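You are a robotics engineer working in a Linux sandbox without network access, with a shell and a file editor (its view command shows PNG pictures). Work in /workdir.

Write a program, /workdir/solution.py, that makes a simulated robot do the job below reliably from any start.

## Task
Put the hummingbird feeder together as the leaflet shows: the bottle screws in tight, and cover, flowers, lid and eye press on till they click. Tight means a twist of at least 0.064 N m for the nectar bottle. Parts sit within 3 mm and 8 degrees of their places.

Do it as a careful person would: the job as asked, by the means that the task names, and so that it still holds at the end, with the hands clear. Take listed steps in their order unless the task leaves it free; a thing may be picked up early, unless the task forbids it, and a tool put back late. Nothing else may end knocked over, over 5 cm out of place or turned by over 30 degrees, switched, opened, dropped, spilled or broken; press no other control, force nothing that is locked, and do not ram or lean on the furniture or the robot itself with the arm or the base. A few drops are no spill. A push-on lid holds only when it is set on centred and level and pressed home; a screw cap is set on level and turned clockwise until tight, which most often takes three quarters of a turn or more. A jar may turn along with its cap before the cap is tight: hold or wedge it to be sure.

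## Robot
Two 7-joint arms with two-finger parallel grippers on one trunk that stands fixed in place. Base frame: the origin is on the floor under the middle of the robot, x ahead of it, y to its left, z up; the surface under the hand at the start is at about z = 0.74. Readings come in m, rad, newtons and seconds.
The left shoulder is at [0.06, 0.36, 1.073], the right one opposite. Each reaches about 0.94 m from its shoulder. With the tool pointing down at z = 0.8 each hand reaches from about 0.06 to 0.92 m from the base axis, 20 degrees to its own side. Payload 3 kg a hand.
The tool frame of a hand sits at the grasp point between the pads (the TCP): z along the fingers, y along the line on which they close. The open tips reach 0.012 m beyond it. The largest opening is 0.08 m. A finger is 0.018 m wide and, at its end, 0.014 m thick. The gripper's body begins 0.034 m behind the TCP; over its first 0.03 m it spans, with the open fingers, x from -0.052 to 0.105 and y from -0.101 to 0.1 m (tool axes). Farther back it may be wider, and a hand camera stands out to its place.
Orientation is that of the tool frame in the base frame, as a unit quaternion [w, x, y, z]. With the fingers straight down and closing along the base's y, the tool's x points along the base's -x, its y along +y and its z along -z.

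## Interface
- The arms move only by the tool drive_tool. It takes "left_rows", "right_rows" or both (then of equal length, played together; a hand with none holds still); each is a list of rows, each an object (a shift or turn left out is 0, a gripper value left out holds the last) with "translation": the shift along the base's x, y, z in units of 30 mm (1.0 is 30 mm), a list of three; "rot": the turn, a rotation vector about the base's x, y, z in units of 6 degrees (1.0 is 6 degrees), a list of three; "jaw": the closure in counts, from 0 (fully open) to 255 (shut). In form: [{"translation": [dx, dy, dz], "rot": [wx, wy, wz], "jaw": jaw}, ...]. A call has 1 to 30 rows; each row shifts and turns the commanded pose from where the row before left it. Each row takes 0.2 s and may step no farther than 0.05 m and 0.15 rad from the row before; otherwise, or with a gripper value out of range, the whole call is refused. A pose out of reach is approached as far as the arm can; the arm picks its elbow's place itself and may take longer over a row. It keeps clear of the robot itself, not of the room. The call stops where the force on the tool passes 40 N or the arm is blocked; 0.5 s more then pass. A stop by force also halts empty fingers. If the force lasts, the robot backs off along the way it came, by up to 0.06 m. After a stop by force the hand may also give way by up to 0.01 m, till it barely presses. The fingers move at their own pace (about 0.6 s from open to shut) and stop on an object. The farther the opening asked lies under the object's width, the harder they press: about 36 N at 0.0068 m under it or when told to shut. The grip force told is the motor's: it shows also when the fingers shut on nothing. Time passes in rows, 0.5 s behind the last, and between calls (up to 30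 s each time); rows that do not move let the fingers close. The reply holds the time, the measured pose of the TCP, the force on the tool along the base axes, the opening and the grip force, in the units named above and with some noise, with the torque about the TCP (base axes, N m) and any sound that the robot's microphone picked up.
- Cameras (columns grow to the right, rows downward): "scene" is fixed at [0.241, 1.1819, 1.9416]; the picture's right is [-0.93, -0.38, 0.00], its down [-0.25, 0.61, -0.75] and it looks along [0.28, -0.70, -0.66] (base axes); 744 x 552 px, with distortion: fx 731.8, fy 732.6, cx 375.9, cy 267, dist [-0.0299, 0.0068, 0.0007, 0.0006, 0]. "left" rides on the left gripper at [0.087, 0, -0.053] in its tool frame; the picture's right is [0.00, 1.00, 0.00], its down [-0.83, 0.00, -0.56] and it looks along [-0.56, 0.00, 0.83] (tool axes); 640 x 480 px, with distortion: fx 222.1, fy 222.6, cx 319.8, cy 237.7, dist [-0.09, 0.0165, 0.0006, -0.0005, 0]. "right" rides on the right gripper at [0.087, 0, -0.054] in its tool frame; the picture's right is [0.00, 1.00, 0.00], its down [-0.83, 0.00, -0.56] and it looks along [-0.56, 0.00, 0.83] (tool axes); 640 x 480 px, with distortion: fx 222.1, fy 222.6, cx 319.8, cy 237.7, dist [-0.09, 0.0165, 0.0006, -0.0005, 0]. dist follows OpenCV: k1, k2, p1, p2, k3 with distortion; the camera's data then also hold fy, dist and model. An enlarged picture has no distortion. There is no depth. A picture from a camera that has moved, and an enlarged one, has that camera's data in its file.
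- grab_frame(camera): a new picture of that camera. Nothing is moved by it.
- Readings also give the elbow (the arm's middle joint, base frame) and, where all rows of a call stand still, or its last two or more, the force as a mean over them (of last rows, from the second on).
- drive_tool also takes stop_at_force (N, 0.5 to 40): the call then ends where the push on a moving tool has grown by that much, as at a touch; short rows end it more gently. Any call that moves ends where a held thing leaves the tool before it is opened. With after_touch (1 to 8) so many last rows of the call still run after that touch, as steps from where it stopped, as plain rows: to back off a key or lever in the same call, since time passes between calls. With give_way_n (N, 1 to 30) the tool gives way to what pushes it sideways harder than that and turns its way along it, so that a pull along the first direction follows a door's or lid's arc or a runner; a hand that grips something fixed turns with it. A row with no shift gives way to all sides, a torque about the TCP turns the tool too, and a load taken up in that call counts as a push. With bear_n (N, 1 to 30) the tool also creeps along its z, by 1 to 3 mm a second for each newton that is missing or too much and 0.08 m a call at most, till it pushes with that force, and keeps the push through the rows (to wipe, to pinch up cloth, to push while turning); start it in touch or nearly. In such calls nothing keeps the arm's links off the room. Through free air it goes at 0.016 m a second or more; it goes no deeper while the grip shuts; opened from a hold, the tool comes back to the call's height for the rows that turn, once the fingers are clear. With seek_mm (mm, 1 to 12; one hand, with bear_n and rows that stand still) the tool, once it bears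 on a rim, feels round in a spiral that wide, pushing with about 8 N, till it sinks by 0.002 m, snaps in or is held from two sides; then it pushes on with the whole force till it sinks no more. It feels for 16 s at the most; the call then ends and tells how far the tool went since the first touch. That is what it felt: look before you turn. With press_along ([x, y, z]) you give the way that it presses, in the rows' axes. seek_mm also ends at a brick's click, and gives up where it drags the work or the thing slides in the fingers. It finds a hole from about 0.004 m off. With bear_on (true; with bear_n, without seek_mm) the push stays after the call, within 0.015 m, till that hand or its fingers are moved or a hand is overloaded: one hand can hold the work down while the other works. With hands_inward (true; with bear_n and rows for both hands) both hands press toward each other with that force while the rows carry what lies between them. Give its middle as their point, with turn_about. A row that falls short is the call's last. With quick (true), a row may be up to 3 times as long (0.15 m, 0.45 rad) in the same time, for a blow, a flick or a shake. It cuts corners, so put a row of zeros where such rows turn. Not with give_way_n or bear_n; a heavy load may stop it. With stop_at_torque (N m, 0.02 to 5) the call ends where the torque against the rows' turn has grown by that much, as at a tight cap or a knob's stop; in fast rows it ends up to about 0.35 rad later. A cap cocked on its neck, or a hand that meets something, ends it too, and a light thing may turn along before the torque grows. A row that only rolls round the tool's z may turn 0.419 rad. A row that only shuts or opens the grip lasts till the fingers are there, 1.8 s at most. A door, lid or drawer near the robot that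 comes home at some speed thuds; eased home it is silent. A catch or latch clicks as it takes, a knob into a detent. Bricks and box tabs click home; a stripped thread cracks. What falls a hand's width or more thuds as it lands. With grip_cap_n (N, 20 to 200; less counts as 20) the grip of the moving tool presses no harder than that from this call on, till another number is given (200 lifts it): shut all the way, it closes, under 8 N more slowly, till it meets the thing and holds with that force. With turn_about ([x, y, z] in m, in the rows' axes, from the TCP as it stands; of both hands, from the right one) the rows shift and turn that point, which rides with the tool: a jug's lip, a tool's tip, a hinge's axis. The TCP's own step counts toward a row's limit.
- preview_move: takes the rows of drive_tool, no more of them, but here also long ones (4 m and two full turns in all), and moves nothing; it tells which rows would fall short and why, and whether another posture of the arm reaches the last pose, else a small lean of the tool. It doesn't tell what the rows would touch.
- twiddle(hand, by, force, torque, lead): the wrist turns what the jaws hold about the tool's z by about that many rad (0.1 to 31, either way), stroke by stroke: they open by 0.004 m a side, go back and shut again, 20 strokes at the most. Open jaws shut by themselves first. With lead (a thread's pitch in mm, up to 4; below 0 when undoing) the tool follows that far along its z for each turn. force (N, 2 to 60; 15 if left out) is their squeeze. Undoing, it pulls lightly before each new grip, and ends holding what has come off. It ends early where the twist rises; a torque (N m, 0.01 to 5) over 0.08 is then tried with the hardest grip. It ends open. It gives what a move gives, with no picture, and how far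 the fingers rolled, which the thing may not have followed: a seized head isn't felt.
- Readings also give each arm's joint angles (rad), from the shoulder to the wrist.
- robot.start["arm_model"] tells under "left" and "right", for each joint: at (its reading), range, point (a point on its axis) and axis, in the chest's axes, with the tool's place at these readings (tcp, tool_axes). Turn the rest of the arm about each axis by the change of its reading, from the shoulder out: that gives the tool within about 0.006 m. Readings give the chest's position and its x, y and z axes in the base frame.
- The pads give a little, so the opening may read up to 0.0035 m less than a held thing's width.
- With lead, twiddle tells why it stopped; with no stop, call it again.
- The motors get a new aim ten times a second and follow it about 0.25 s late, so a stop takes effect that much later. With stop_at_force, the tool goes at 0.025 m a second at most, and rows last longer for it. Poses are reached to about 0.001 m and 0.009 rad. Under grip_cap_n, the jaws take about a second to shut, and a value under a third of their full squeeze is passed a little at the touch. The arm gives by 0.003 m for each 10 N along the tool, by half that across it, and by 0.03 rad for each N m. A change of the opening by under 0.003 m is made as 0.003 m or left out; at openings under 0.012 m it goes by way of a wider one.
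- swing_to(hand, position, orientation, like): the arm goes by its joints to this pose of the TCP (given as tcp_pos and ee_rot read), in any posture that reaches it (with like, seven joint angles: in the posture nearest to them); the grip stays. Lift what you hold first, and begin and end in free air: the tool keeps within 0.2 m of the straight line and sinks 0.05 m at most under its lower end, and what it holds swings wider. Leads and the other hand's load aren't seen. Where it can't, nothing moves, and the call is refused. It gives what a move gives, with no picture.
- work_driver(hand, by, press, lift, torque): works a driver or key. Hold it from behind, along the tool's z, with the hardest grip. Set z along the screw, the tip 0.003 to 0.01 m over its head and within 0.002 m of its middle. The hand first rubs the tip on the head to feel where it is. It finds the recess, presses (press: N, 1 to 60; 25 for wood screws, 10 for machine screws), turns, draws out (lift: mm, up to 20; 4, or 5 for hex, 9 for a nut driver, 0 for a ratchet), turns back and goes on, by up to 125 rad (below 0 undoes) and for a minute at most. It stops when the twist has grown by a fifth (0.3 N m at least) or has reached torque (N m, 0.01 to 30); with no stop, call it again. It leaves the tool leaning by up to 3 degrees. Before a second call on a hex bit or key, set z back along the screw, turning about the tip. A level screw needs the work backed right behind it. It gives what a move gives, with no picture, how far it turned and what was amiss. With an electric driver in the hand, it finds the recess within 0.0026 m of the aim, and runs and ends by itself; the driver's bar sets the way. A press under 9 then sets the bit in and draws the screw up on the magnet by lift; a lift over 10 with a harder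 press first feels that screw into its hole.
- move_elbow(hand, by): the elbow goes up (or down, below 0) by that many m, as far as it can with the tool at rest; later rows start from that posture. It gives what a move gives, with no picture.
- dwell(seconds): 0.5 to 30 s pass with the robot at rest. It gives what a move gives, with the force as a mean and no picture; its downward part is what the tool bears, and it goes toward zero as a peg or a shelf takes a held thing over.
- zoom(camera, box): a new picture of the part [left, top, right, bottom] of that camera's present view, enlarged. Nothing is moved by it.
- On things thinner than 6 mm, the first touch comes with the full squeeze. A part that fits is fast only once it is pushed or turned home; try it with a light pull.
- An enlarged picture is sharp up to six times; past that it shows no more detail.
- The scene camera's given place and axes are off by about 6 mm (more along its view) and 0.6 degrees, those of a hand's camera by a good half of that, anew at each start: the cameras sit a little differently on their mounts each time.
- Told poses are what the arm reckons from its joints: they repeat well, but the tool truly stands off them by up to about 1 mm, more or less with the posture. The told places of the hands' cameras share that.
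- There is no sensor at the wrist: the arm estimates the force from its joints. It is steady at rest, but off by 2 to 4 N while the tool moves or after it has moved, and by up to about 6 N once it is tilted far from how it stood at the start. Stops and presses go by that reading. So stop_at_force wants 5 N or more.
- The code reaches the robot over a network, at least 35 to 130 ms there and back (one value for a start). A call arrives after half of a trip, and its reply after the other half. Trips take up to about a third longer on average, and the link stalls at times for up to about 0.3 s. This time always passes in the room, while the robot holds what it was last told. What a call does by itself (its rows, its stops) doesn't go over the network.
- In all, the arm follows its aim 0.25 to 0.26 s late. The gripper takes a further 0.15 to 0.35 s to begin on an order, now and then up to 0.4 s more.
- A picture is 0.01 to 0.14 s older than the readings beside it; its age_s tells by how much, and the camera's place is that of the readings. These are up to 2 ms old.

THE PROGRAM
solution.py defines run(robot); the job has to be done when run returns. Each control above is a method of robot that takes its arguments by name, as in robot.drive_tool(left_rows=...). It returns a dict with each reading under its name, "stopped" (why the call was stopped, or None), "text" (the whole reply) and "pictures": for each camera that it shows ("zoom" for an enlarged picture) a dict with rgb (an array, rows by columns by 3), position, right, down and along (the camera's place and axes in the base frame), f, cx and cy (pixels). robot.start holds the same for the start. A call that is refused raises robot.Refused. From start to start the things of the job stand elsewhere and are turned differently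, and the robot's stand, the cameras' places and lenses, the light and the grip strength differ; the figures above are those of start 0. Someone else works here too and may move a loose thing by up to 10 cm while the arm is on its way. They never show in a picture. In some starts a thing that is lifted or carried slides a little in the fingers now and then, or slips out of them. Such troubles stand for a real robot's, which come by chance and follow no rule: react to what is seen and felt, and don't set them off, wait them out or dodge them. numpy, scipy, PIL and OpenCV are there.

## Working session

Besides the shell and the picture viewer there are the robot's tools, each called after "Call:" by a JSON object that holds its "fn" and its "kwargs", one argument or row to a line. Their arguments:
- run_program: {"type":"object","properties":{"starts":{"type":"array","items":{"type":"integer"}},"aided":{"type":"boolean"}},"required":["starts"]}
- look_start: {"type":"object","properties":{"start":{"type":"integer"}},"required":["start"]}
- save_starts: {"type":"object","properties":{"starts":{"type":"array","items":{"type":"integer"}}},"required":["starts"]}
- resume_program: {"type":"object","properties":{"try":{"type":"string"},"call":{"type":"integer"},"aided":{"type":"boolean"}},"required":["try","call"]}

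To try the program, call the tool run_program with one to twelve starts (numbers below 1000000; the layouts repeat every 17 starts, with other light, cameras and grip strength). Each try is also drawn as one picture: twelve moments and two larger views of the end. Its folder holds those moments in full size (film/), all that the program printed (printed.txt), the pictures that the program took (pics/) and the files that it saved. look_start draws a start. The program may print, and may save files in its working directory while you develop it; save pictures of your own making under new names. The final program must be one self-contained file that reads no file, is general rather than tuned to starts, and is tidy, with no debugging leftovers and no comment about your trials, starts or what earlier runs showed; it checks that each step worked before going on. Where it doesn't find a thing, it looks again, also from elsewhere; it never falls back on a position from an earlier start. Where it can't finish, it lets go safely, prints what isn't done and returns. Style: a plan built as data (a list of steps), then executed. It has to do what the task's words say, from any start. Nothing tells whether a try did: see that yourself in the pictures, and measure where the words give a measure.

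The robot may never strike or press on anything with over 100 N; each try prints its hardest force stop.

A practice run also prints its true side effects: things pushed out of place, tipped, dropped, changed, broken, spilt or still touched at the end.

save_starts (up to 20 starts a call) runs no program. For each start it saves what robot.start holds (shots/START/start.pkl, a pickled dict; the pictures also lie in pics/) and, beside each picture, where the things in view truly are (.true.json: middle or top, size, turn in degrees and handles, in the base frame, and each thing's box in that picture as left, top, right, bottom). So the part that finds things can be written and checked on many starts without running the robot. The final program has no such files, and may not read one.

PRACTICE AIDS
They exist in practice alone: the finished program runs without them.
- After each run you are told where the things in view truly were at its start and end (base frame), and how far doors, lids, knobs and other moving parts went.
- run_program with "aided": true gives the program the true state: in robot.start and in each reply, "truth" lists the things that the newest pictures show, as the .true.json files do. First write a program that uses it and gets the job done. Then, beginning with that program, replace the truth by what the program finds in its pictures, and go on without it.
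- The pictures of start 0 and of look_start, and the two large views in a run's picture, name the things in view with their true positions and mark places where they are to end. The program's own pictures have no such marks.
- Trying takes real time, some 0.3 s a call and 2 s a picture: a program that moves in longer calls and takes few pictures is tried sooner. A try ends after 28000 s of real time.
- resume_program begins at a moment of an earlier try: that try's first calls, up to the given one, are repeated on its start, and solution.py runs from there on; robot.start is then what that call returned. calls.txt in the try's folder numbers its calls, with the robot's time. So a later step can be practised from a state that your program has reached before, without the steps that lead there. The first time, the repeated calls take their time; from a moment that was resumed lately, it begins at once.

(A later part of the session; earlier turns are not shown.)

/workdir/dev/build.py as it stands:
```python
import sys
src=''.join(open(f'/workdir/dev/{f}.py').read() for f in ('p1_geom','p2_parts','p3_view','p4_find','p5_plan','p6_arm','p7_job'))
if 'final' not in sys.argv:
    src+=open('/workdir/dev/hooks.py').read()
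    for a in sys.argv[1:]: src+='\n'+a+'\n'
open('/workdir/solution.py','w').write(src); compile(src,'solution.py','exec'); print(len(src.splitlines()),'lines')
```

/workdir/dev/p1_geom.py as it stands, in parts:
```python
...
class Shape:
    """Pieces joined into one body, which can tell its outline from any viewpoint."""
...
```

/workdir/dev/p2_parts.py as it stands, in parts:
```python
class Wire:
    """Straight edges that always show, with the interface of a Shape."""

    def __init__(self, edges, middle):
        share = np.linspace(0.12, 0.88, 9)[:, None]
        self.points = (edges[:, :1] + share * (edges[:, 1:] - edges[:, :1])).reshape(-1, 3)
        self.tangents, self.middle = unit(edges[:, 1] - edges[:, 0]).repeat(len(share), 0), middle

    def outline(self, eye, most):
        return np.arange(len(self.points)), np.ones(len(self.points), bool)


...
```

```bash
cd /workdir/dev; cat p5_plan.py p6_arm.py
```

```text
# ---------------------------------------------------------------- reach and room

SHOULDER = np.array([0.06, 0.36, 1.073])
UPPER_ARM, FOREARM = 0.3266, 0.3928
SPINS = np.arange(40) * 9 * DEG
PLAY = 5 * MM  # by so much the fingers open at least beyond a thing's width


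def surface(blocks, spacing):
    """Points on the faces of blocks."""
    faces = []
    for block in blocks:
        cube = grid(*[np.linspace(0, 1, int(size / spacing) + 2) for size in norm(block[:3, :3].T)])
        faces.append(apply(block, cube[((cube == 0) | (cube == 1)).any(1)]))
    return np.concatenate(faces)


def finger_points(gap):
    return thinned(surface(hand_blocks(gap)[:6], 4 * MM), 3 * MM)


def ball(radius, count=80):
    heights = np.linspace(-1, 1, count)
    return radius * (level(np.arange(count) * 2.4) * np.sqrt(1 - heights ** 2)[:, None] + heights[:, None] * UP)


HAND_BODY = np.concatenate([thinned(surface(hand_blocks(0)[6:], 12 * MM), 10 * MM),
                            ball(0.046) - 0.135 * UP, ball(0.055) - 0.207 * UP])


class Posture:
    """How one arm stands, elbow up, with its tool at each of the given poses."""

    def __init__(self, sign, shoulder, poses):
        along, hub = poses[..., :3, 2], poses[..., :3, 3] - 0.207 * poses[..., :3, 2]
        forearm = hub - shoulder
        for _ in range(2):
            outward = unit(forearm - dot(forearm, along)[..., None] * along)
            self.wrist = hub - 0.088 * outward
            line = self.wrist - shoulder
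            span = norm(line)
            droop = np.arccos(np.clip((span ** 2 + FOREARM ** 2 - UPPER_ARM ** 2) / (2 * span * FOREARM), -1, 1))
            slope = np.arcsin(line[..., 2] / span) - droop - 12 * DEG
            forearm = level(heading(line)) * np.cos(slope)[..., None] + np.sin(slope)[..., None] * UP
        side = poses[..., :3, 0]
        twist = np.arctan2(dot(np.cross(side, -outward), along), dot(side, -outward))
        twist = wrap(twist + sign * 45 * DEG)
        self.spare = UPPER_ARM + FOREARM - span
        self.bend = angle_between(forearm, along) * np.sign(dot(outward, level(heading(line)) + UP))
        self.twist = twist
        self.lean = swing(-UP, along)
        yaw = heading(-(turn(-self.lean) @ poses[..., :3, :3])[..., 0])
        guess = heading(line) + twist - sign * 45 * DEG
        self.yaw = guess + wrap(yaw - guess)

    def comfort(self):
        """A score that falls towards the arm's limits and is minus infinity at them."""
        score = (0.8 * np.minimum(self.spare / 0.04, 1) + 0.6 * np.minimum(self.bend / (35 * DEG), 1)
                 - 0.35 * (self.twist / np.pi) ** 2 - 1.5 * np.maximum(np.abs(self.twist) - 130 * DEG, 0))
        return np.where((self.spare > 0.004) & (self.bend > 10 * DEG) & (np.abs(self.twist) < 152 * DEG), score, -np.inf)


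def ease(poses, gap, relief):
    """A score for the room that the hand has at each pose and on its way there; minus infinity for none."""
    score = -0.5 * (angle_between(poses[:, :3, 2], -UP) / (45 * DEG)) ** 2
    for points, least, plenty, weight in ((finger_points(gap), 1.5 * MM, 6 * MM, 1.2), (HAND_BODY, 4.5 * MM, 18 * MM, 0.6)):
        for batch in np.array_split(np.flatnonzero(np.isfinite(score)), len(score) // 1500 + 1):
            floor = (poses[batch, 2, :3] @ points.T).min(1) + poses[batch, 2, 3] - TABLE
            score[batch] += np.where(floor < least, -np.inf, 0.4 * np.minimum(floor / (2.5 * least), 1))
            batch = batch[floor >= least]
            placed = apply(poses[batch], points)
            room = np.minimum(relief.room(placed, plenty),
                              relief.room(placed[:, ::3] - 0.025 * poses[batch, None, :3, 2], plenty))
            score[batch] += np.where(room < least, -np.inf, weight * room / plenty)
    return score


class Grasps:
    """The ways to take a kind of thing by one of its walls: tool poses in its frame, by style and spin."""

    def __init__(self, kind, width, low, high, off_axis):
        self.width = width * MM
        pitch, height, across, along = grid(SPINS, np.linspace(low + 3, high - 3, 2 + int(high - low) // 16),
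                                            (-5.5, -3, 0, 3, 5.5), (1, 5, 7.5, 9)).T
        rotation = about((0, 1, 0), pitch) @ DOWN
        pad = np.stack([across, 0 * across, along], 1)
        tool = frame(rotation, (height[:, None] * UP + [0, off_axis, 0] - (rotation @ pad[..., None])[..., 0]) * MM)
        line = apply(inverse(tool), np.linspace((0, off_axis, low), (0, off_axis, high), 2 * int(high - low)) * MM) / MM
        inset = np.minimum(8.7 - np.abs(line[..., 0]), np.minimum(line[..., 2] + 5.7, 12 - line[..., 2]))
        length, depth = (inset > 0).sum(1) / 2, inset.max(1)
        quality = 0.8 * np.minimum(length / 14, 1) + 0.8 * np.minimum(depth / 6, 1)
        good = np.flatnonzero((length >= 4.5) & (depth >= 2.9))
        good = good[np.unique(np.round(np.c_[pitch[good] / DEG, tool[good, :3, 3] / (kind.shape.radius / 16 + 0.5 * MM)]), axis=0, return_index=True)[1]]
        poses = frame(about(UP, SPINS)) @ tool[good, None]
        skin = thinned(kind.shape.skin, kind.shape.radius / 12)
        free = np.array([self.free(apply(inverse(spins), skin)) for spins in poses])
        self.poses, self.free_, self.quality = poses[free.any(1)], free[free.any(1)], quality[good][free.any(1)]

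    def free(self, points):
        """Whether the hand can come along its fingers and shut without meeting these points (tool frame)."""
        x, y, z = np.abs(points[..., 0]), np.abs(points[..., 1]) - self.width / 2, points[..., 2]
        finger = (x < 11.5 * MM) & (y > 1.5 * MM) & (y < 34 * MM) & (z < 13.5 * MM)
        body = (x < 24 * MM) & (z < -31 * MM) | (x < 0.055) & (z < -38 * MM) | (points[..., 0] > 0) & (z < -43 * MM)
        return ~(finger | body).any(-1)


@functools.cache
def grasps_of(kind):
    return [Grasps(kind, *grip) for grip in kind.grips]


@dataclass
class Transfer:
    """One arm's way to take a thing and set it down: tool poses at both ends, and the thing's pose at the last."""
    score: float
    side: str
    width: float
    take: np.ndarray
    put: np.ndarray
    goal: np.ndarray


def rate(poses, allowed, relief, side):
    """How well one arm can stand at each pose, as far as its reach and its wrist's room go."""
    sign = 1 if side == "left" else -1
    score = np.full(allowed.shape, -np.inf)
    posture = Posture(sign, SHOULDER * [1, sign, 1], poses[allowed])
    wrist = posture.wrist[:, None] + ball(0.062, 40)
    free = (posture.wrist[:, 2] > TABLE + 0.07) & (relief.room(wrist, 9 * MM) >= 9 * MM)
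    score[allowed] = np.where(free, posture.comfort(), -np.inf)
    return score


def rate_grasps(grasps, pose, relief, allowed):
    """For each arm, the score of each grasp of a thing at this pose."""
    poses = pose @ grasps.poses
    allowed = allowed & (poses[..., 2, 2] < -np.cos(70 * DEG)) & (np.abs(poses[..., 2, 1]) < 0.5)
    scores = {side: rate(poses, allowed, relief, side) for side in SIDES}
    allowed = np.isfinite(np.maximum(*scores.values()))
    room = np.full(allowed.shape, -np.inf)
    room[allowed] = ease(poses[allowed], grasps.width + PLAY, relief) - 2 * np.abs(poses[allowed][:, 2, 1])
    return {side: score + room for side, score in scores.items()}


class Planner:
    """Finds the ways to bring one thing from where it is to a goal, among the other things."""

    def __init__(self, thing, relief):
        self.thing, self.relief = thing, relief
        self.takes = [(grasps, rate_grasps(grasps, thing.pose, relief, grasps.free_)) for grasps in grasps_of(thing.kind)]

    def transfers(self, goal, period):
        """Best first; the thing may end turned about its axis by any multiple of `period` degrees (0: any turn)."""
        found = []
        fits = (np.subtract.outer(np.arange(len(SPINS)), np.arange(len(SPINS))) * 9) % (period or 9) == 0
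        for grasps, takes in self.takes:
            useful = np.isfinite(np.maximum(*takes.values())) @ fits
            for side, puts in rate_grasps(grasps, goal, self.relief, useful).items():
                total = np.where(fits, takes[side][:, :, None] + puts[:, None, :], -np.inf) + grasps.quality[:, None, None]
                best = total.reshape(len(total), -1).argmax(1)
                for style, (first, last) in enumerate(zip(*np.unravel_index(best, fits.shape))):
                    if np.isfinite(total[style, first, last]):
                        put = goal @ grasps.poses[style, last]
                        found.append(Transfer(total[style, first, last], side, grasps.width,
                                              self.thing.pose @ grasps.poses[style, first], put,
                                              put @ inverse(grasps.poses[style, first])))
        return sorted(found, key=lambda transfer: -transfer.score)


def free_places(others, overview, radius):
    """Places on the table with room for a thing of this radius: where, the room to spare, each arm's distance."""
    relief = Relief(others)
    room = cv2.distanceTransform((relief.heights == 0).astype(np.uint8), cv2.DIST_L2, 5) * relief.CELL
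    places = grid(np.arange(0.5, 0.86, 0.005), np.arange(-0.55, 0.55, 0.005), [TABLE])
    spare = room[relief.cells(places)] - radius
    good = (spare > 0.006) & (overview.inset(places) > min(radius + 0.03, 0.075))
    spans = np.stack([norm((places - SHOULDER * [1, sign, 1])[:, :2]) for sign in (1, -1)], 1)
    return places[good], spare[good], spans[good]


def best_places(places, scores, count):
    chosen = []
    for place in places[np.argsort(-scores)]:
        if len(chosen) < count and all(norm(place - other) > 0.05 for other in chosen):
            chosen.append(place)
    return chosen


def building_sites(basin, others, overview):
    """Where the feeder can be built: one arm has to reach all round it from above, and the other should."""
    places, spare, spans = free_places(others, overview, BASIN.shape.radius)
    scores = np.minimum(spare / 0.04, 1) - 12 * np.maximum(spans.min(1) - 0.71, 0) - 9 * np.clip(spans.max(1) - 0.72, 0, 0.13)
    away = norm((places - basin.middle)[:, :2])
    scores += 0.5 * (away < 0.005) - 1.5 * away
    return best_places(places[spans.min(1) < 0.742], scores[spans.min(1) < 0.742], 5)


def detours(planner, goal, period, others, overview):
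    """Transfers to a free place from which the goal can be reached, or where the thing lies more nearly upright."""
    thing, kind = planner.thing, planner.thing.kind
    places, spare, spans = free_places(others, overview, kind.shape.radius)
    scores = np.minimum(spare / 0.08, 1) - 10 * np.maximum(spans.max(1) - 0.7, 0) - 0.5 * norm(places - thing.middle)
    righting = []
    for tilt, spin in sorted(kind.rests + kind.tips, key=lambda rest: (rest[0] > 0) == (kind is FLOWER)):
        if tilt * DEG > thing.tilt + 10 * DEG:
            continue
        for place in best_places(places, scores, 3):
            found = []
            for yaw in np.arange(0, 360 if tilt else 1, 45):
                rotation = about(UP, yaw * DEG) @ about((0, 1, 0), tilt * DEG) @ about(UP, spin * DEG)
                found += planner.transfers(resting(kind.shape, rotation, place), kind.period if tilt else 0)[:1]
            for transfer in sorted(found, key=lambda transfer: -transfer.score)[:3]:
                if (tilt, spin) in kind.rests and Planner(Thing(kind, transfer.goal), planner.relief).transfers(goal, period):
                    yield transfer
                elif tilt * DEG < thing.tilt - 20 * DEG:
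                    righting.append(transfer)
    yield from sorted(righting, key=lambda transfer: -transfer.score)


# ---------------------------------------------------------------- the arms

STIFFNESS = 1600  # N for each metre that the arm is told to go on against a hard stop


def camera_pose(picture):
    axes = np.array([picture["right"], picture["down"], picture["along"]], float).T
    return frame(Rotation.from_matrix(axes).as_matrix(), picture["position"])


def rows_through(poses, stride, sweep):
    """Rows of drive_tool from the first pose through the others, none longer than `stride` m or `sweep` rad."""
    rows = []
    for here, there in zip(poses, poses[1:]):
        shift = there[:3, 3] - here[:3, 3]
        spin = Rotation.from_matrix(there[:3, :3] @ here[:3, :3].T).as_rotvec()
        count = int(np.ceil(max(norm(shift) / stride, norm(spin) / sweep) - 1e-3))
        rows += [{"translation": (shift / count / 0.03).tolist(), "rot": (spin / count / (6 * DEG)).tolist()}
                 for _ in range(count)]
    return rows


def miss(pose, other):
    """How far two poses are apart, as (distance, angle)."""
    return norm(pose[:3, 3] - other[:3, 3]), Rotation.from_matrix(pose[:3, :3] @ other[:3, :3].T).magnitude()


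class Arm:
    """One arm with its gripper and camera; `readings` and `sounds` are shared with the other arm."""

    def __init__(self, robot, side, readings, sounds):
        self.robot, self.side, self.readings, self.sounds = robot, side, readings, sounds
        self.sign = 1 if side == "left" else -1
        self.rest = frame(DOWN, (0.48, self.sign * 0.5, 1.03))
        self.easy_joints = list(readings[f"{side}_joint angles"])
        self.lens = self.call("grab_frame", camera=side)["pictures"][side]
        self.mount, self.calibrated = inverse(self.pose) @ camera_pose(self.lens), False

    def call(self, control, **arguments):
        try:
            reply = getattr(self.robot, control)(**arguments)
        except self.robot.Refused as refusal:
            raise Setback(f"the robot refused {control}: {refusal}") from refusal
        self.readings.update(reply)
        if reply.get("heard"):
            self.sounds.append(str(reply["heard"]))
        return reply

    @property
    def pose(self):
        w, *xyz = self.readings[f"{self.side}_ee_rot"]
        return frame(Rotation.from_quat([*xyz, w]).as_matrix(), self.readings[f"{self.side}_tcp_pos"])

    @property
    def gap(self):
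        return self.readings[f"{self.side}_finger_gap"]

    @property
    def force(self):
        return np.array(self.readings[f"{self.side}_wrist_force"])

    @property
    def twist(self):
        return self.readings[f"{self.side}_ft_torque"][2]

    def posture(self, poses):
        return Posture(self.sign, SHOULDER * [1, self.sign, 1], np.asarray(poses))

    def drive(self, rows, **options):
        """Play rows; tells whether they ran to their end."""
        return not any(self.call("drive_tool", **{f"{self.side}_rows": rows[start:start + 30]}, **options)["stopped"]
                       for start in range(0, len(rows), 30))

    def move(self, *poses, stride=0.045, **options):
        return self.drive(rows_through([self.pose, *poses], stride, 0.14), **options)

    def settle(self, pose, within=0.3 * MM):
        """Take out what a move left over."""
        for _ in range(3):
            distance, angle = miss(self.pose, pose)
            if distance < within and angle < within / 0.04:
                return
            self.move(pose)

    def feel(self, pose, force=6, stride=0.005):
        """Move slowly to a pose, or until something is touched; tells how far short it ended."""
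        if not self.move(pose, stride=stride, stop_at_force=force) and miss(self.pose, pose)[0] > 2.5 * MM:
            self.move(pose, stride=stride / 2, stop_at_force=force)
        return miss(self.pose, pose)[0]

    def set_gap(self, gap):
        self.drive([{"jaw": int(np.clip(round(255 * (1 - gap / 0.08)), 0, 255))}])

    def unload(self, idle):
        """Rise until the tool no longer presses down; `idle` is what the force reads in free air."""
        for _ in range(4):
            push = self.force[2] - idle[2]
            if push < 3:
                return
            self.move(shifted(self.pose, UP * (push - 1) / STIFFNESS))

    def sweep(self, start, end, stride, sweep):
        """Poses from one to another, turning the way round that the wrist allows."""
        posture = self.posture([start, end])
        lean, yaw = posture.lean, posture.yaw
        turning = abs(yaw[1] - yaw[0]) + norm(lean[1] - lean[0])
        count = int(max(miss(start, end)[0] / stride, turning / sweep)) + 2
        return frame(turn(np.linspace(*lean, count)) @ about(UP, np.linspace(*yaw, count)) @ DOWN,
                     np.linspace(start[:3, 3], end[:3, 3], count))

    def can_pass(self, *poses):
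        """Whether the robot itself finds all of these poses in reach, one after the other."""
        path = [self.pose]
        for pose in poses:
            path += list(self.sweep(path[-1], pose, 0.25, 0.7)[1:])
        return "every row is in reach" in self.call(
            "preview_move", **{f"{self.side}_rows": rows_through(path, 1.0, 1.0)[:30]})["text"]

    def travel(self, goal, relief, load=np.zeros((0, 3))):
        """Go to a pose high over everything; `load` are points of a held thing in the tool frame."""
        path = self.sweep(self.pose, goal, 0.03, 0.13)
        if miss(self.pose, goal)[0] > 0.03 or miss(self.pose, goal)[1] > 0.2:
            points = apply(path, np.concatenate([finger_points(self.gap), HAND_BODY, load]))
            lack = (np.maximum(relief.height(points, 18 * MM) + 0.02, TABLE + 0.06) - points[..., 2]).max(1)
            heights = np.pad(path[:, 2, 3] + np.maximum(lack, 0), 2, "edge")
            path[:, 2, 3] = np.lib.stride_tricks.sliding_window_view(heights, 5).max(1)
        if not self.move(*path, goal) or miss(self.pose, goal)[0] > 0.01 or miss(self.pose, goal)[1] > 0.1:
            raise Setback(f"the {self.side} arm was stopped on its way")

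    def park(self, relief):
        if miss(self.pose, self.rest)[0] < 0.02:
            return
        try:
            self.travel(self.rest, relief)
        except Setback:
            self.move(shifted(self.pose, UP * max(1.05 - self.pose[2, 3], 0)))
            x, y, z, w = Rotation.from_matrix(DOWN).as_quat()
            self.call("swing_to", hand=self.side, position=self.rest[:3, 3].tolist(), orientation=[w, x, y, z],
                      like=self.easy_joints)

    def picture(self, points):
        """An enlarged picture that takes in the given points, as far as the camera sees them."""
        whole = View(self.lens, self.pose @ self.mount)
        pixels = np.clip(whole.project(points), 0, whole.size)
        half = np.maximum(np.ptp(pixels, axis=0) / 2, whole.size / 12.2)
        middle = np.clip((pixels.min(0) + pixels.max(0)) / 2, half, whole.size - half)
        box = np.concatenate([middle - half, middle + half]).astype(int).tolist()
        return self.call("zoom", camera=self.side, box=box)["pictures"]["zoom"]

    def look(self, points):
        return View(self.picture(points), self.pose @ self.mount, self.pose @ hand_blocks(self.gap)[:7])

    def look_at(self, thing, margin):
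        return self.look((thing.points[::8, None] + margin * np.vstack([EYE3, -EYE3])).reshape(-1, 3))

    def calibrate(self):
        """Find out from a picture of the open fingers how the camera truly sits."""
        views = [View(self.picture(apply(self.pose, grid((-0.012, 0.016), (-0.062, 0.062), (-0.03, 0.012)))), self.mount)]
        edges = Wire(open_hand_edges(), self.mount[:3, 3])
        steps = np.arange(-6, 7) * 1.5 * MM
        first = scan(edges, [np.eye(4)], grid(steps, steps, steps), views, 1.5 * MM, keep=1)[0]
        match = refine(edges, first, views, (3, 3, 3, 0.2, 0.2, 0.2), (2, 1.5, 1, 0.7, 0.5, 0.4))
        if match.support > 0.6:
            self.mount, self.calibrated = inverse(match.pose) @ self.mount, True
```

```bash
cd /workdir/dev; cat p7_job.py
```

```text
# ---------------------------------------------------------------- the job

@dataclass
class Step:
    """One panel of the leaflet: a part, its seat in the frame of the part that takes it, and what to do.

    It sits the same after a turn of `period` degrees (0: any). It enters `depth` mm above its seat and may be
    let go at the heights `let_go` (mm) above it. `fingertips` is their opening (mm) for pressing it home.
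    """
    title: str
    actions: tuple
    kind: Kind
    onto: Kind = None
    seat: np.ndarray = None
    period: int = 0
    depth: float = 0
    let_go: tuple = (0,)
    fingertips: float = 0


def backed(pose, distance):
    return shifted(pose, -distance * pose[..., :3, 2])


def outlines(things):
    return [(thing.kind.shape, thing.pose) for thing in things]


class Job:
    """What is known of the table and the feeder so far, and the actions of the plan."""

    VIEWPOINTS = ((0.0, 0.0, 0.0), (-0.08, -0.1, -0.02), (0.06, 0.08, 0.0))

    def __init__(self, robot):
        readings, self.sounds = dict(robot.start), []
        self.arms = {side: Arm(robot, side, readings, self.sounds) for side in SIDES}
        self.arm = self.arms["left"]
        self.things, self.built = [], []
        self.part = self.overview = None
        self.surveys = 0

    def others(self, *things):
        return [thing for thing in self.things if thing not in things]

    def relief(self, *without):
        return Relief(self.others(*without))

    def loose(self, kind=None):
        return [thing for thing in self.others(*self.built) if thing.kind.grips and kind in (None, thing.kind)]

    def member(self, kind):
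        return next(thing for thing in self.built if thing.kind is kind)

    def seat(self, step):
        return self.member(step.onto).pose @ step.seat

    def use(self, side):
        """The arm of this side, with the other one out of its way."""
        if self.arm.side != side or not self.things:
            self.arms["left" if side == "right" else "right"].park(self.relief())
        self.arm = self.arms[side]
        return self.arm

    # ---- looking

    def photograph_table(self):
        """Wide and close pictures of the whole table, from other viewpoints than the last time."""
        wide, close = [], []
        offset = np.array(self.VIEWPOINTS[self.surveys % len(self.VIEWPOINTS)])
        self.surveys += 1
        for side, ys in (("left", (0.08, 0.28, 0.48)), ("right", (-0.12, -0.32, -0.52))):
            arm = self.use(side)
            arm.set_gap(0.08)
            rotation = about(UP, -arm.sign * 90 * DEG) @ about((0, 1, 0), 18 * DEG) @ DOWN
            for y in ys:
                arm.travel(frame(rotation, offset + (0.7, y, 1.1) - rotation @ arm.mount[:3, 3]), self.relief())
                arm.call("dwell", seconds=0.5)
                if not arm.calibrated:
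                    arm.calibrate()
                middle = y + offset[1] - arm.sign * 0.03
                wide.append(arm.look(grid((0.47, 1.0), (middle - 0.17, middle + 0.17), [TABLE])))
                close += [arm.look(grid(xs, (middle - 0.12, middle + 0.12), [TABLE])) for xs in ((0.47, 0.79), (0.69, 1.0))]
        return wide, close

    def survey(self, step):
        """Find everything on the table anew, looking from elsewhere too if something is missing."""
        wide, views = [], []
        for _ in self.VIEWPOINTS:
            more_wide, close = self.photograph_table()
            wide, views = wide + more_wide, views + more_wide + close
            self.overview = Overview(wide)
            known = [find_leaflet(wide)]
            feeder = gather([BASIN, COVERED_BASIN] if self.built else [BASIN], self.overview, views, known)
            if not feeder:
                continue
            if self.built:
                self.shift_feeder(self.built[0], feeder[0].pose)
                known += self.built + self.found_in_seat(step, views)
            else:
                known += feeder
            for kinds in ([COVER], [LONG_BOARD], [SQUARE_BOARD], [LID], [EYE], [BOTTLE], [FLOWER, VALVE]):
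                known += gather(kinds, self.overview, views, known)
            self.things = known
            if all(sum(thing.kind is kind for thing in known) == kind.count for kind in PARTS):
                return

    def found_in_seat(self, step, views):
        seat = self.seat(step)
        poses = seat @ frame(about(UP, np.arange(0, step.kind.period + 1, 12) * DEG))
        fit = locate(step.kind, poses, best_views(views, step.kind.shape, seat[:3, 3]), 2 * MM, outlines(self.built),
                     rise=step.depth * MM, lean=3)
        return [fit] if fit.support > SURE else []

    def shift_feeder(self, member, pose):
        """Move all that is built along with one member that was seen at this pose."""
        pose = turned_like(frame(about(UP, heading(pose[:3, 0])), pose[:3, 3]), member.pose, member.kind.period)
        change = pose @ inverse(member.pose)
        for thing in self.built:
            thing.pose = change @ thing.pose

    def sight_feeder(self, kind, *in_front):
        """Bring the feeder's place up to date from a close look at one of its members."""
        member = self.member(kind)
        view = self.arm.look_at(member, 8 * MM)
        poses = member.pose @ frame(about(UP, np.arange(0, kind.period + 1, 6) * DEG))
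        others = outlines([thing for thing in self.built if thing is not member] + list(in_front))
        fit = locate(kind, poses, [view], 9 * MM, others, lean=0.3)
        if fit.support < LIKELY:
            raise Setback("the feeder is not where it was")
        self.shift_feeder(member, fit.pose)
        return view

    def sight(self, part, spread):
        """Bring a loose part's pose up to date from a close look."""
        views, others = [self.arm.look_at(part, spread + 4 * MM)], screens(self.others(part), part.middle)
        floor = np.array([*part.middle[:2], max(self.relief(part).height(part.middle), TABLE)])
        fit = locate(part.kind, [part.pose], views, spread, others)
        if fit.support < 0.7 or spread > 0.01:
            fit = max(fit, locate(part.kind, list(rest_poses(part.kind, floor)), views, spread + 4 * MM, others),
                      key=lambda thing: thing.support)
        if fit.support < LIKELY:
            raise Setback(f"the {part.kind.name} is not where it was")
        part.pose = fit.pose if part.kind.period == 360 else turned_like(fit.pose, part.pose, part.kind.period)

    def sight_held(self, part, hold):
        """How a part really sits in the hand, which need not be as it was taken."""
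        arm, shape = self.arm, part.kind.shape
        part.pose = arm.pose @ hold
        views, axes = [arm.look_at(part, 7 * MM)], arm.pose[:3, :3]
        spin = 8 * np.abs(hold[:3, 2]) * bool(part.kind.period)
        kept = refine(shape, part.pose, views, (1.5, 1, 0.7, *(spin + (1, 2, 1))), (2, 1.5, 1, 0.6, 0.4, 0.3), axes)
        steps = np.arange(-7, 8) * 1.5 * MM
        swung = arm.pose @ frame(about((0, 1, 0), np.arange(-30, 31, 5) * DEG)) @ hold
        slid = max((refine(shape, pose, views, (3, 1, 3, *(spin + (1, 5, 1))), (2, 1.5, 1, 0.6, 0.4, 0.3), axes)
                    for pose in scan(shape, swung, grid(steps, [0], steps) @ axes.T, views, 1.5 * MM)),
                   key=lambda match: match.support)
        match = slid if slid.support > kept.support + 0.05 else kept
        if match.support < 0.35:
            raise Setback(f"the {part.kind.name} does not sit well in the hand")
        part.pose = match.pose
        return inverse(arm.pose) @ match.pose

    # ---- handling

    def opening(self, pose, width, relief):
        """How wide the fingers can open at this pose."""
        for gap in np.minimum(width + np.array([16, 11, 8]) * MM, 0.08):
            if relief.room(apply(pose, finger_points(gap)), 3 * MM) >= 3 * MM:
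                return gap
        return width + PLAY

    def hover(self, pose, relief):
        """A pose over the given one at which the wide open hand has room."""
        points = apply(pose, np.concatenate([finger_points(0.08), HAND_BODY]))
        return shifted(pose, UP * max((relief.height(points, 6 * MM) + 8 * MM - points[:, 2]).max(), 0.02))

    def take(self, part, plan):
        """Pick a part up and tell how it sits in the hand; None if it lies otherwise than the plan assumed."""
        arm, relief, grasp = self.use(plan.side), self.relief(part), inverse(part.pose) @ plan.take
        if arm.gap < 0.075:
            arm.set_gap(0.08)
        arm.travel(self.hover(backed(plan.take, 0.025), self.relief()), self.relief())
        self.sight(part, 6 * MM)
        take = part.pose @ grasp
        if miss(take, plan.take)[0] > 5 * MM or miss(take, plan.take)[1] > 9 * DEG:
            return None
        take = frame(turn(swing(take[:3, 2], plan.take[:3, 2])) @ take[:3, :3], take[:3, 3])
        arm.set_gap(self.opening(plan.take, plan.width, relief))
        arm.move(backed(take, 0.025), stride=0.02)
        arm.settle(backed(take, 0.025), 0.5 * MM)
        if arm.feel(take) > 3 * MM:
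            raise Setback(f"the fingers met something on their way to the {part.kind.name}")
        arm.settle(take, 0.8 * MM)
        arm.set_gap(0)
        if not -4 * MM < arm.gap - plan.width < 2.5 * MM:
            raise Setback(f"the fingers did not get the {part.kind.name}")
        hold = inverse(arm.pose) @ part.pose
        hold[1, 3] = inverse(grasp)[1, 3]
        return hold

    def carry(self, part, hold, pose):
        load = apply(hold, thinned(part.kind.shape.skin, 6 * MM))
        gap = self.arm.gap
        self.arm.travel(pose, self.relief(part), load)
        if abs(self.arm.gap - gap) > 3 * MM:
            raise Setback(f"the {part.kind.name} slipped")

    def release(self, part, hold, idle):
        arm = self.arm
        arm.unload(idle)
        part.pose = arm.pose @ hold
        arm.set_gap(self.opening(arm.pose, arm.gap + MM, self.relief(part)))
        away = backed(arm.pose, 0.028)
        arm.move(away, stride=0.01)
        arm.move(self.hover(away, self.relief()))
        arm.set_gap(0.08)

    def set_down(self, part, hold, pose):
        """Lower a held part onto the table with the tool at this pose, and let go."""
        self.carry(part, hold, shifted(pose, UP * 0.015))
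        idle = self.arm.force
        self.arm.feel(shifted(pose, -UP * 0.5 * MM), stride=0.003)
        self.release(part, hold, idle)

    def insert(self, part, hold, plan, step, height):
        """Lower a held part into its seat, up to `height` above it, and let go."""
        arm, put = self.arm, plan.put
        for _ in range(5):
            hover = shifted(put, UP * ((step.depth + 20) * MM - height))
            self.carry(part, hold, hover)
            hold = self.sight_held(part, hold)
            self.sight_feeder(step.onto, part)
            last, put = put, shifted(turned_like(self.seat(step), put @ hold, step.period), UP * height) @ inverse(hold)
            if miss(put, last)[0] > 4 * MM or miss(put, last)[1] > 6 * DEG:
                continue
            arm.settle(shifted(put, UP * ((step.depth + 2.5) * MM - height)), 0.2 * MM)
            idle = arm.force
            if arm.feel(put, 7, 0.0025) + height < (step.depth - 3) * MM:
                return self.release(part, hold, idle)
            arm.unload(idle)
        raise Setback(f"the {part.kind.name} does not go in")

    def relocate(self, part, plans, finish=None):
        """Move a part by the first of the plans that the arm can follow; tells whether it was moved."""
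        plan = next((plan for plan in plans if self.use(plan.side).can_pass(
            backed(plan.take, 0.025), plan.take, shifted(plan.take, UP * 0.06), shifted(plan.put, UP * 0.06), plan.put)), None)
        if plan is None:
            raise Setback(f"no arm reaches the {part.kind.name}")
        hold = self.take(part, plan)
        if hold is None:
            return False
        taken, gap = self.arm.pose, self.arm.gap
        try:
            if finish:
                finish(part, hold, plan)
            else:
                self.set_down(part, hold, plan.goal @ inverse(hold))
        except Setback:
            if abs(self.arm.gap - gap) < 3 * MM and self.arm.gap > MM:
                self.set_down(part, hold, taken)
            raise
        if not finish:
            self.sight(part, 0.025)
        return True

    # ---- the actions of the plan

    def stand_basin(self, step):
        for _ in range(3):
            basin, = self.loose(BASIN) or [None]
            if basin is None:
                raise Setback("the basin is not to be seen")
            planner = Planner(basin, self.relief(basin))
            for site in building_sites(basin, self.others(basin), self.overview):
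                if norm((site - basin.middle)[:2]) < 0.008:
                    self.built = [basin]
                    return
                plans = planner.transfers(frame(basin.pose[:3, :3], site), 0)
                if plans and self.relocate(basin, spread_out(plans)):
                    self.built = [basin]
                    return
                if plans:
                    break
        raise Setback("there is no place for the basin")

    def bring(self, step):
        """Get a part of the step's kind into its seat, by way of other places if need be."""
        self.sounds.clear()
        for _ in range(10):
            seat = self.seat(step)
            parts = sorted(self.loose(step.kind), key=lambda part: -norm(part.middle - seat[:3, 3]))
            if not parts:
                raise Setback(f"no {step.kind.name} is to be seen")
            self.part = parts[-1]
            if norm((self.part.pose[:3, 3] - seat[:3, 3])[:2]) < 3 * MM and self.part.tilt < 12 * DEG:
                return
            self.advance(step, [Planner(part, self.relief(part)) for part in parts])
        raise Setback(f"the {step.kind.name} could not be brought to its seat")

    def advance(self, step, planners):
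        """Make one move that brings one of the parts into its seat or nearer to that."""
        goals = {height * MM: shifted(self.seat(step), UP * height * MM) for height in step.let_go}
        for (height, goal), planner in itertools.product(goals.items(), planners):
            plans = planner.transfers(goal, step.period)
            if plans:
                return self.relocate(planner.thing, spread_out(plans),
                                     functools.partial(self.insert, step=step, height=height))
        for planner in planners:
            plans = detours(planner, goal, step.period, self.others(planner.thing), self.overview)
            first = next(plans, None)
            if first:
                return self.relocate(planner.thing, itertools.chain([first], plans))
        raise Setback(f"the {step.kind.name} cannot be taken where it lies")

    def upright_pose(self, place, gap, relief):
        """The best arm and pose for a hand that points straight down at this place."""
        poses = frame(about(UP, SPINS) @ DOWN, place)
        scores = {side: ease(poses, gap, relief) + rate(poses, np.ones(len(poses), bool), relief, side)
                  + 0.4 * (side == self.arm.side) for side in SIDES}
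        side = max(scores, key=lambda side: scores[side].max())
        if not np.isfinite(scores[side].max()):
            raise Setback("no arm gets at the feeder from above")
        return self.use(side), poses[scores[side].argmax()]

    def press(self, step):
        """Push the part with the fingertips until it clicks."""
        if self.clicked():
            return
        part, gap = self.part, step.fingertips * MM
        tcp = (0, 0, step.kind.shape.points[:, 2].max() + 0.012)
        arm, pose = self.upright_pose(spot(self.seat(step), tcp), gap, self.relief(part))
        arm.travel(shifted(pose, UP * (step.depth + 15) * MM), self.relief())
        self.sight_feeder(step.onto, part)
        pose = frame(pose[:3, :3], spot(self.seat(step), tcp))
        arm.set_gap(gap)
        arm.settle(shifted(pose, UP * (step.depth + 3) * MM), 0.5 * MM)
        idle = arm.force
        arm.feel(pose, 8, 0.003)
        for _ in range(16):
            if self.clicked() or arm.force[2] > 35.5:
                break
            push = min(4, 38 - arm.force[2]) / STIFFNESS
            arm.move(frame(pose[:3, :3], (*pose[:2, 3], arm.pose[2, 3] - push)))
        arm.unload(idle)
        arm.move(shifted(pose, UP * 0.03))
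        if not self.clicked():
            raise Setback(f"the {step.kind.name} did not click")

    def clicked(self):
        return any("snap" in sound or "click" in sound for sound in self.sounds)

    def screw(self, step):
        """Turn the bottle clockwise from above, bearing down so that the feeder stays put, until it is tight."""
        part, tcp = self.part, (0, 0, step.kind.shape.points[:, 2].max() - 0.011)
        arm, pose = self.upright_pose(spot(self.seat(step), tcp), 0.07, self.relief(part))
        first = about(UP, arm.posture(pose).yaw - arm.posture(pose).twist + 125 * DEG) @ DOWN
        if arm.gap < 0.075:
            arm.set_gap(0.08)
        arm.travel(frame(first, pose[:3, 3] + UP * 0.045), self.relief())
        self.sight_feeder(step.onto, part)
        pose = frame(first, spot(self.seat(step), tcp))
        arm.settle(shifted(pose, UP * 0.03), 0.5 * MM)
        if arm.feel(pose) > 3 * MM:
            raise Setback("the fingers met something on their way over the bottle")
        idle, tight = arm.force, False
        for _ in range(6):
            arm.settle(pose)
            arm.set_gap(0)
            if abs(arm.gap - 0.052) > 3 * MM:
                raise Setback("the fingers did not get the bottle")
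            slack = arm.twist
            for _ in range(4):
                free = arm.drive([{}] * 3 + [{"rot": [0, 0, -2]}] * 5, bear_n=13, stop_at_torque=0.2)
                if not free or arm.twist - slack > 0.15:
                    arm.drive([{}] * 5 + [{"rot": [0, 0, -0.5]}] * 4, bear_n=16)
                    tight = arm.twist - slack > 0.12
                if tight:
                    break
            arm.unload(idle)
            pose = frame(first, (*arm.pose[:2, 3], pose[2, 3]))
            arm.set_gap(0.07)
            if tight:
                arm.move(shifted(arm.pose, UP * 0.05))
                return
            back = arm.posture([arm.pose, pose]).yaw
            arm.drive([{"rot": [0, 0, float(back[1] - back[0]) / 14 / (6 * DEG)]}] * 14)
        raise Setback("the bottle does not get tight")

    def check(self, step):
        """Make sure by looking that the part sits in its seat, and count it as built."""
        part, seat = self.part, self.seat(step)
        part.pose = turned_like(seat, part.pose, step.period)
        self.sight_feeder(step.onto, part)
        seat = turned_like(self.seat(step), part.pose, step.period)
        fit = locate(step.kind, [seat], [self.arm.look_at(part, 8 * MM)], 2 * MM, outlines(self.built), rise=7 * MM, lean=2)
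        if fit.support < 0.4 or miss(fit.pose, seat)[0] > 2.5 * MM or fit.tilt > 6 * DEG:
            raise Setback(f"the {step.kind.name} does not sit in its place")
        part.pose = frame(about(UP, heading(fit.pose[:3, 0])), seat[:3, 3]) if step.kind.period else self.seat(step)
        self.built.append(part)

    def let_go(self):
        """Open the hand and lift it clear of whatever it was at."""
        arm = self.arm
        if arm.pose[2, 3] < 1.0:
            arm.set_gap(min(arm.gap + 0.008, 0.08))
            arm.move(backed(arm.pose, 0.025), stride=0.01)
            arm.move(self.hover(arm.pose, self.relief()))


def spread_out(plans):
    """The best plan, then ever less alike ones to fall back on."""
    return [plans[index] for index in (0, 1, 3, 7, 15, 31, 63, 127) if index < len(plans)]


PARTS = (BASIN, VALVE, COVER, FLOWER, BOTTLE, LID, EYE)
DROP_IN, PRESS_ON, SCREW_IN = (Job.bring, Job.check), (Job.bring, Job.press, Job.check), (Job.bring, Job.screw, Job.check)
PLAN = [
    Step("stand the basin within reach", (Job.stand_basin,), BASIN),
    Step("set the float valve into the basin's ring", DROP_IN, VALVE, BASIN, frame(place=(0, 0, 4.6 * MM)), depth=5.4),
    Step("press the cover onto the basin", PRESS_ON, COVER, BASIN, COVER_SEAT, period=72, depth=7.8, fingertips=30),
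    *[Step(f"press flower {number} into the cover", PRESS_ON, FLOWER, COVER, seat, period=72, depth=11, let_go=(0, 5))
      for number, seat in enumerate(fivefold(frame(place=(43 * MM, 0, 3 * MM))), 1)],
    Step("screw the bottle in tight", SCREW_IN, BOTTLE, COVER, frame(place=(0, 0, 18.2 * MM)), depth=15, let_go=(6,)),
    Step("press the lid onto the bottle", PRESS_ON, LID, BOTTLE, frame(place=(0, 0, 108 * MM)), depth=7.5, fingertips=20),
    Step("press the eye into the lid", PRESS_ON, EYE, LID, frame(about(UP, 90 * DEG), (0, 0, 10.7 * MM)), period=36,
         depth=11.5, let_go=(2, 5)),
]
ATTEMPTS = 6


def carry_out(job, step):
    """Try a step until it has worked, looking at the table anew after each setback."""
    for attempt in range(ATTEMPTS):
        try:
            if attempt:
                job.let_go()
            if attempt or not job.things:
                job.survey(step)
            for action in step.actions:
                action(job, step)
            return True
        except Setback as setback:
            print(f"setback: {setback}")
    return False


def run(robot):
    job, done = Job(robot), 0
    while done < len(PLAN) and carry_out(job, PLAN[done]):
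        print(f"done: {PLAN[done].title}")
        done += 1
    for step in PLAN[done:]:
        print(f"NOT done: {step.title}")
    try:
        if done < len(PLAN):
            job.let_go()
        job.arm.park(job.relief())
    except Setback as setback:
        print(f"the hand could not be drawn back: {setback}")
```

```bash
cd /workdir/dev; python - <<'E'
s=open('p2_parts.py').read()
s=s.replace('''    """Straight edges that always show, with the interface of a Shape."""

''','''    """Straight edges that always show, with the interface of a Shape."""

    clear = False

''')
open('p2_parts.py','w').write(s)
E
python build.py 'ATTEMPTS=2'
```

```text
1698 lines
```

Call:
{"fn": "run_program", "kwargs": {
  "starts": [48],
  "aided": true
}}

```text
start 48: the program ran to its end; ended at 201 s after 153 calls; force stops 0; side effects: none; picture: runs/021_start48/film.png
truly, at the start (base frame, m): feeder basin middle [0.687, -0.024, 0.754], turned 8.0 degrees; float valve middle [0.771, 0.19, 0.751], turned 117.0 degrees; feeder cover middle [0.788, 0.311, 0.757], turned 114.0 degrees; feeder flower middle [0.565, -0.408, 0.752], turned -100.0 degrees; feeder flower middle [0.707, -0.393, 0.752], turned 14.0 degrees; feeder flower middle [0.593, 0.112, 0.752], turned -8.0 degrees; feeder flower middle [0.587, -0.205, 0.752], turned 32.0 degrees; feeder flower middle [0.55, -0.128, 0.752], turned -119.0 degrees; nectar bottle middle [0.86, -0.034, 0.766], turned -1.0 degrees; bottle lid middle [0.653, 0.288, 0.751], turned 57.0 degrees; hanging eye middle [0.773, -0.35, 0.747], turned 150.0 degrees; parts board middle [0.67, -0.255, 0.751], turned -90.0 degrees; parts board middle [0.82, -0.225, 0.751], turned -90.0 degrees
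truly, at the end (base frame, m): feeder basin middle [0.683, -0.029, 0.754], turned 8.0 degrees; float valve middle [0.683, -0.029, 0.755], turned 113.0 degrees; feeder cover middle [0.683, -0.029, 0.777], turned 80.0 degrees; feeder flower middle [0.565, -0.408, 0.752], turned -100.0 degrees; feeder flower middle [0.707, -0.393, 0.752], turned 14.0 degrees; feeder flower middle [0.593, 0.112, 0.752], turned -8.0 degrees; feeder flower middle [0.587, -0.205, 0.752], turned 32.0 degrees; feeder flower middle [0.55, -0.128, 0.752], turned -119.0 degrees; nectar bottle middle [0.86, -0.034, 0.766], turned -1.0 degrees; bottle lid middle [0.653, 0.288, 0.751], turned 57.0 degrees; hanging eye middle [0.773, -0.35, 0.747], turned 150.0 degrees; parts board middle [0.67, -0.255, 0.751], turned -90.0 degrees
[121] setback: the cover does not sit in its place
[192] setback: the cover did not click
[192] NOT done: press the cover onto the basin
[192] NOT done: press flower 1 into the cover
[192] NOT done: press flower 2 into the cover
[192] NOT done: press flower 3 into the cover
[192] NOT done: press flower 4 into the cover
[192] NOT done: press flower 5 into the cover
[192] NOT done: screw the bottle in tight
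[192] NOT done: press the lid onto the bottle
[192] NOT done: press the eye into the lid
real 245 cpu 37 sim 200.5
```

```bash
cd /workdir/runs/021_start48; cat log.txt; ls; cat /workdir/mont.py
```

```text
[   0.0] survey
[   8.7] calibrated left True
[  27.3] calibrated right True
[  35.4]   found [('leafle', '(0.970 0.013)', 0, 0.89), ('basin', '(0.688 -0.024)', 0, 0.76), ('cover', '(0.788 0.311)', 0, 0.84), ('long b', '(0.670 -0.254)', 0, 0.62), ('square', '(0.820 -0.225)', 0, 0.81), ('lid', '(0.654 0.288)', 0, 0.9), ('hangin', '(0.773 -0.349)', 100, 0.74), ('bottle', '(0.861 -0.034)', 90, 0.61), ('float ', '(0.771 0.190)', 0, 0.95), ('flower', '(0.594 0.112)', 0, 0.91), ('flower', '(0.565 -0.408)', 0, 0.91), ('flower', '(0.707 -0.393)', 0, 0.91), ('flower', '(0.588 -0.204)', 0, 0.9), ('flower', '(0.551 -0.127)', 0, 0.87)]
[  35.4] ## done: stand the basin within reach
[  56.0] take float valve at (0.771 0.190 0.752) tilt 0 left score 9.1 tilts (-0 -0) w=0.0235 goal (0.688 -0.024 0.744) 0
[  60.4]    #1 locate float valve n=1 sup=0.98 d=(-0.3 0.0 0.1) at=(0.7708 0.1896 0.7521) tilt=0.2
[  64.8]    feel short=0.7 (0.4 -0.3 -0.5) F (0.0 1.4 3.1)
[  64.8]    settle left (0.4 -0.3 -0.5) 0.36
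[  65.9]    hold (0.0 0.0 23.7) gap 0.0217
[  69.0]    #2 held sup=0.94 d=(0.4 0.0 -0.3) rot=(0.0 0.2 0.0)
[  69.0]    #3 locate basin n=13 sup=0.66 d=(-0.4 -0.2 -0.7) at=(0.6873 -0.0245 0.7528) tilt=0.5
[  72.3]    settle left (0.7 0.5 0.1) 0.20
[  73.8]    feel short=1.5 (-0.2 0.0 1.4) F (-0.7 0.4 2.9)
[  73.8]    unload F (-0.7 0.4 2.9) idle (-0.6 0.0 1.1) p (0.6875 -0.0248 0.7684)
[  73.8]       -> (-0.7 0.4 2.9) p (0.6875 -0.0248 0.7684)
[  79.0]    #4 locate basin n=13 sup=0.64 d=(0.2 -0.2 -0.2) at=(0.6876 -0.0247 0.7527) tilt=0.3
[  79.0]    #5 locate float valve n=1 sup=0.97 d=(0.0 -0.4 1.1) at=(0.6876 -0.0250 0.7558) tilt=0.4
[  79.0] ## done: set the float valve into the basin's ring
[  79.0] take cover at (0.788 0.311 0.757) tilt 0 left score 9.6 tilts (-0 0) w=0.042 goal (0.688 -0.025 0.759) 0
[  84.3]    #6 locate cover n=1 sup=0.81 d=(-1.0 -0.2 -0.2) at=(0.7875 0.3112 0.7567) tilt=0.2
[  90.6]    feel short=0.4 (0.4 -0.0 -0.1) F (1.1 1.1 2.6)
[  92.4]    hold (0.1 -0.0 28.8) gap 0.0416
[  96.2]    #7 held sup=0.82 d=(0.1 -0.2 -0.7) rot=(0.0 0.2 -0.1)
[  96.2]    #8 locate basin n=13 sup=0.67 d=(-0.0 0.1 -0.6) at=(0.6875 -0.0246 0.7521) tilt=0.1
[ 102.0]    ! drive_tool left stopped in row 5 (left hand): the force on the tool changed by as much as was asked; the commanded pose now li heard None p (0.6885 -0.0249 0.7902) F (0.6 0.7 1.2) gap 0.0416
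[ 103.7]    ! drive_tool left stopped in row 4 (left hand): the force on the tool changed by as much as was asked; the commanded pose now li heard None p (0.6877 -0.0250 0.7904) F (-0.1 -0.1 2.3) gap 0.0416
[ 103.7]    feel short=4.0 (0.0 -0.1 4.0) F (-0.1 -0.1 2.3)
[ 103.7]    unload F (-0.1 -0.1 2.3) idle (1.3 0.6 0.8) p (0.6877 -0.0250 0.7904)
[ 103.7]       -> (-0.1 -0.1 2.3) p (0.6877 -0.0250 0.7904)
[ 109.3]    #9 locate basin n=13 sup=0.74 d=(0.6 -1.1 -0.1) at=(0.6882 -0.0257 0.7520) tilt=0.0
[ 113.8]    settle left (-0.3 0.3 -0.5) 0.16
[ 115.4]    ! drive_tool left stopped in row 4 (left hand): the force on the tool changed by as much as was asked; the commanded pose now li heard None p (0.6884 -0.0260 0.8076) F (0.0 0.5 1.0) gap 0.0301
[ 116.7]    feel short=4.4 (0.2 -0.3 4.4) F (1.3 -0.1 7.3)
[ 119.3]    ! drive_tool left  heard snap p (0.6884 -0.0261 0.8062) F (-1.5 2.0 18.0) gap 0.0301
[ 119.3]    unload F (-1.5 2.0 18.0) idle (0.5 1.4 0.6) p (0.6884 -0.0261 0.8062)
[ 120.1]       -> (0.7 -0.6 2.6) p (0.6868 -0.0248 0.8063)
[ 121.0]    #10 locate basin n=13 sup=0.62 d=(-0.6 0.9 -0.3) at=(0.6876 -0.0248 0.7517) tilt=0.1
[ 121.0]    #11 locate cover n=1 sup=0.74 d=(-0.4 0.7 2.4) at=(0.6871 -0.0240 0.7767) tilt=0.2
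[ 121.0] ## setback: the cover does not sit in its place
[ 125.3] survey
[ 156.4]   found [('leafle', '(0.968 0.008)', 0, 0.87), ('basin', '(0.688 -0.024)', 0, 0.76), ('float ', '(0.688 -0.024)', 0, 0.95), ('cover', '(0.688 -0.024)', 0, 0.78), ('long b', '(0.670 -0.255)', 0, 0.68), ('square', '(0.820 -0.225)', 0, 0.83), ('lid', '(0.654 0.288)', 0, 0.88), ('hangin', '(0.772 -0.350)', 101, 0.61), ('bottle', '(0.860 -0.033)', 90, 0.63), ('flower', '(0.594 0.113)', 0, 0.92), ('flower', '(0.551 -0.127)', 0, 0.9), ('flower', '(0.587 -0.204)', 0, 0.89), ('flower', '(0.707 -0.393)', 0, 0.88), ('flower', '(0.565 -0.408)', 0, 0.87)]
[ 175.9]    #12 locate basin n=13 sup=0.62 d=(-0.0 0.0 -1.2) at=(0.6876 -0.0240 0.7526) tilt=0.1
[ 180.6]    settle left (0.4 -0.5 -0.1) 0.24
[ 182.1]    feel short=2.7 (0.1 0.7 2.6) F (-1.1 1.1 4.2)
[ 189.8]    unload F (0.3 4.6 37.3) idle (-0.1 0.7 0.0) p (0.6885 -0.0235 0.8065)
[ 190.7]       -> (3.0 2.0 2.9) p (0.6830 -0.0283 0.8066)
[ 191.7] ## setback: the cover did not click
[ 191.7] ## NOT done: press the cover onto the basin
[ 191.7] ## NOT done: press flower 1 into the cover
[ 191.7] ## NOT done: press flower 2 into the cover
[ 191.7] ## NOT done: press flower 3 into the cover
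[ 191.7] ## NOT done: press flower 4 into the cover
[ 191.7] ## NOT done: press flower 5 into the cover
[ 191.7] ## NOT done: screw the bottle in tight
[ 191.7] ## NOT done: press the lid onto the bottle
[ 191.7] ## NOT done: press the eye into the lid
calls.txt
film
film.png
log.txt
o001.jpg
o002.jpg
o003.jpg
o004.jpg
o005.jpg
o006.jpg
o007.jpg
o008.jpg
o009.jpg
o010.jpg
o011.jpg
o012.jpg
pics
printed.txt
solution.py
import sys,glob
from PIL import Image, ImageDraw
def mont(files,out,cols=3,w=640):
    ims=[Image.open(f).convert('RGB') for f in files]
    h=int(w*0.75)
    rows=(len(ims)+cols-1)//cols
    M=Image.new('RGB',(w*cols,h*rows))
    for j,(i,f) in enumerate(zip(ims,files)):
        s=min(w/i.width,h/i.height)
        i=i.resize((int(i.width*s),int(i.height*s)),Image.LANCZOS)
        ImageDraw.Draw(i).text((3,3),f.split('/')[-1],fill=(255,255,0))
        M.paste(i,(w*(j%cols),h*(j//cols)))
    M.save(out)
if __name__=='__main__':
    mont(sys.argv[4:],sys.argv[1],int(sys.argv[2]),int(sys.argv[3]))
```

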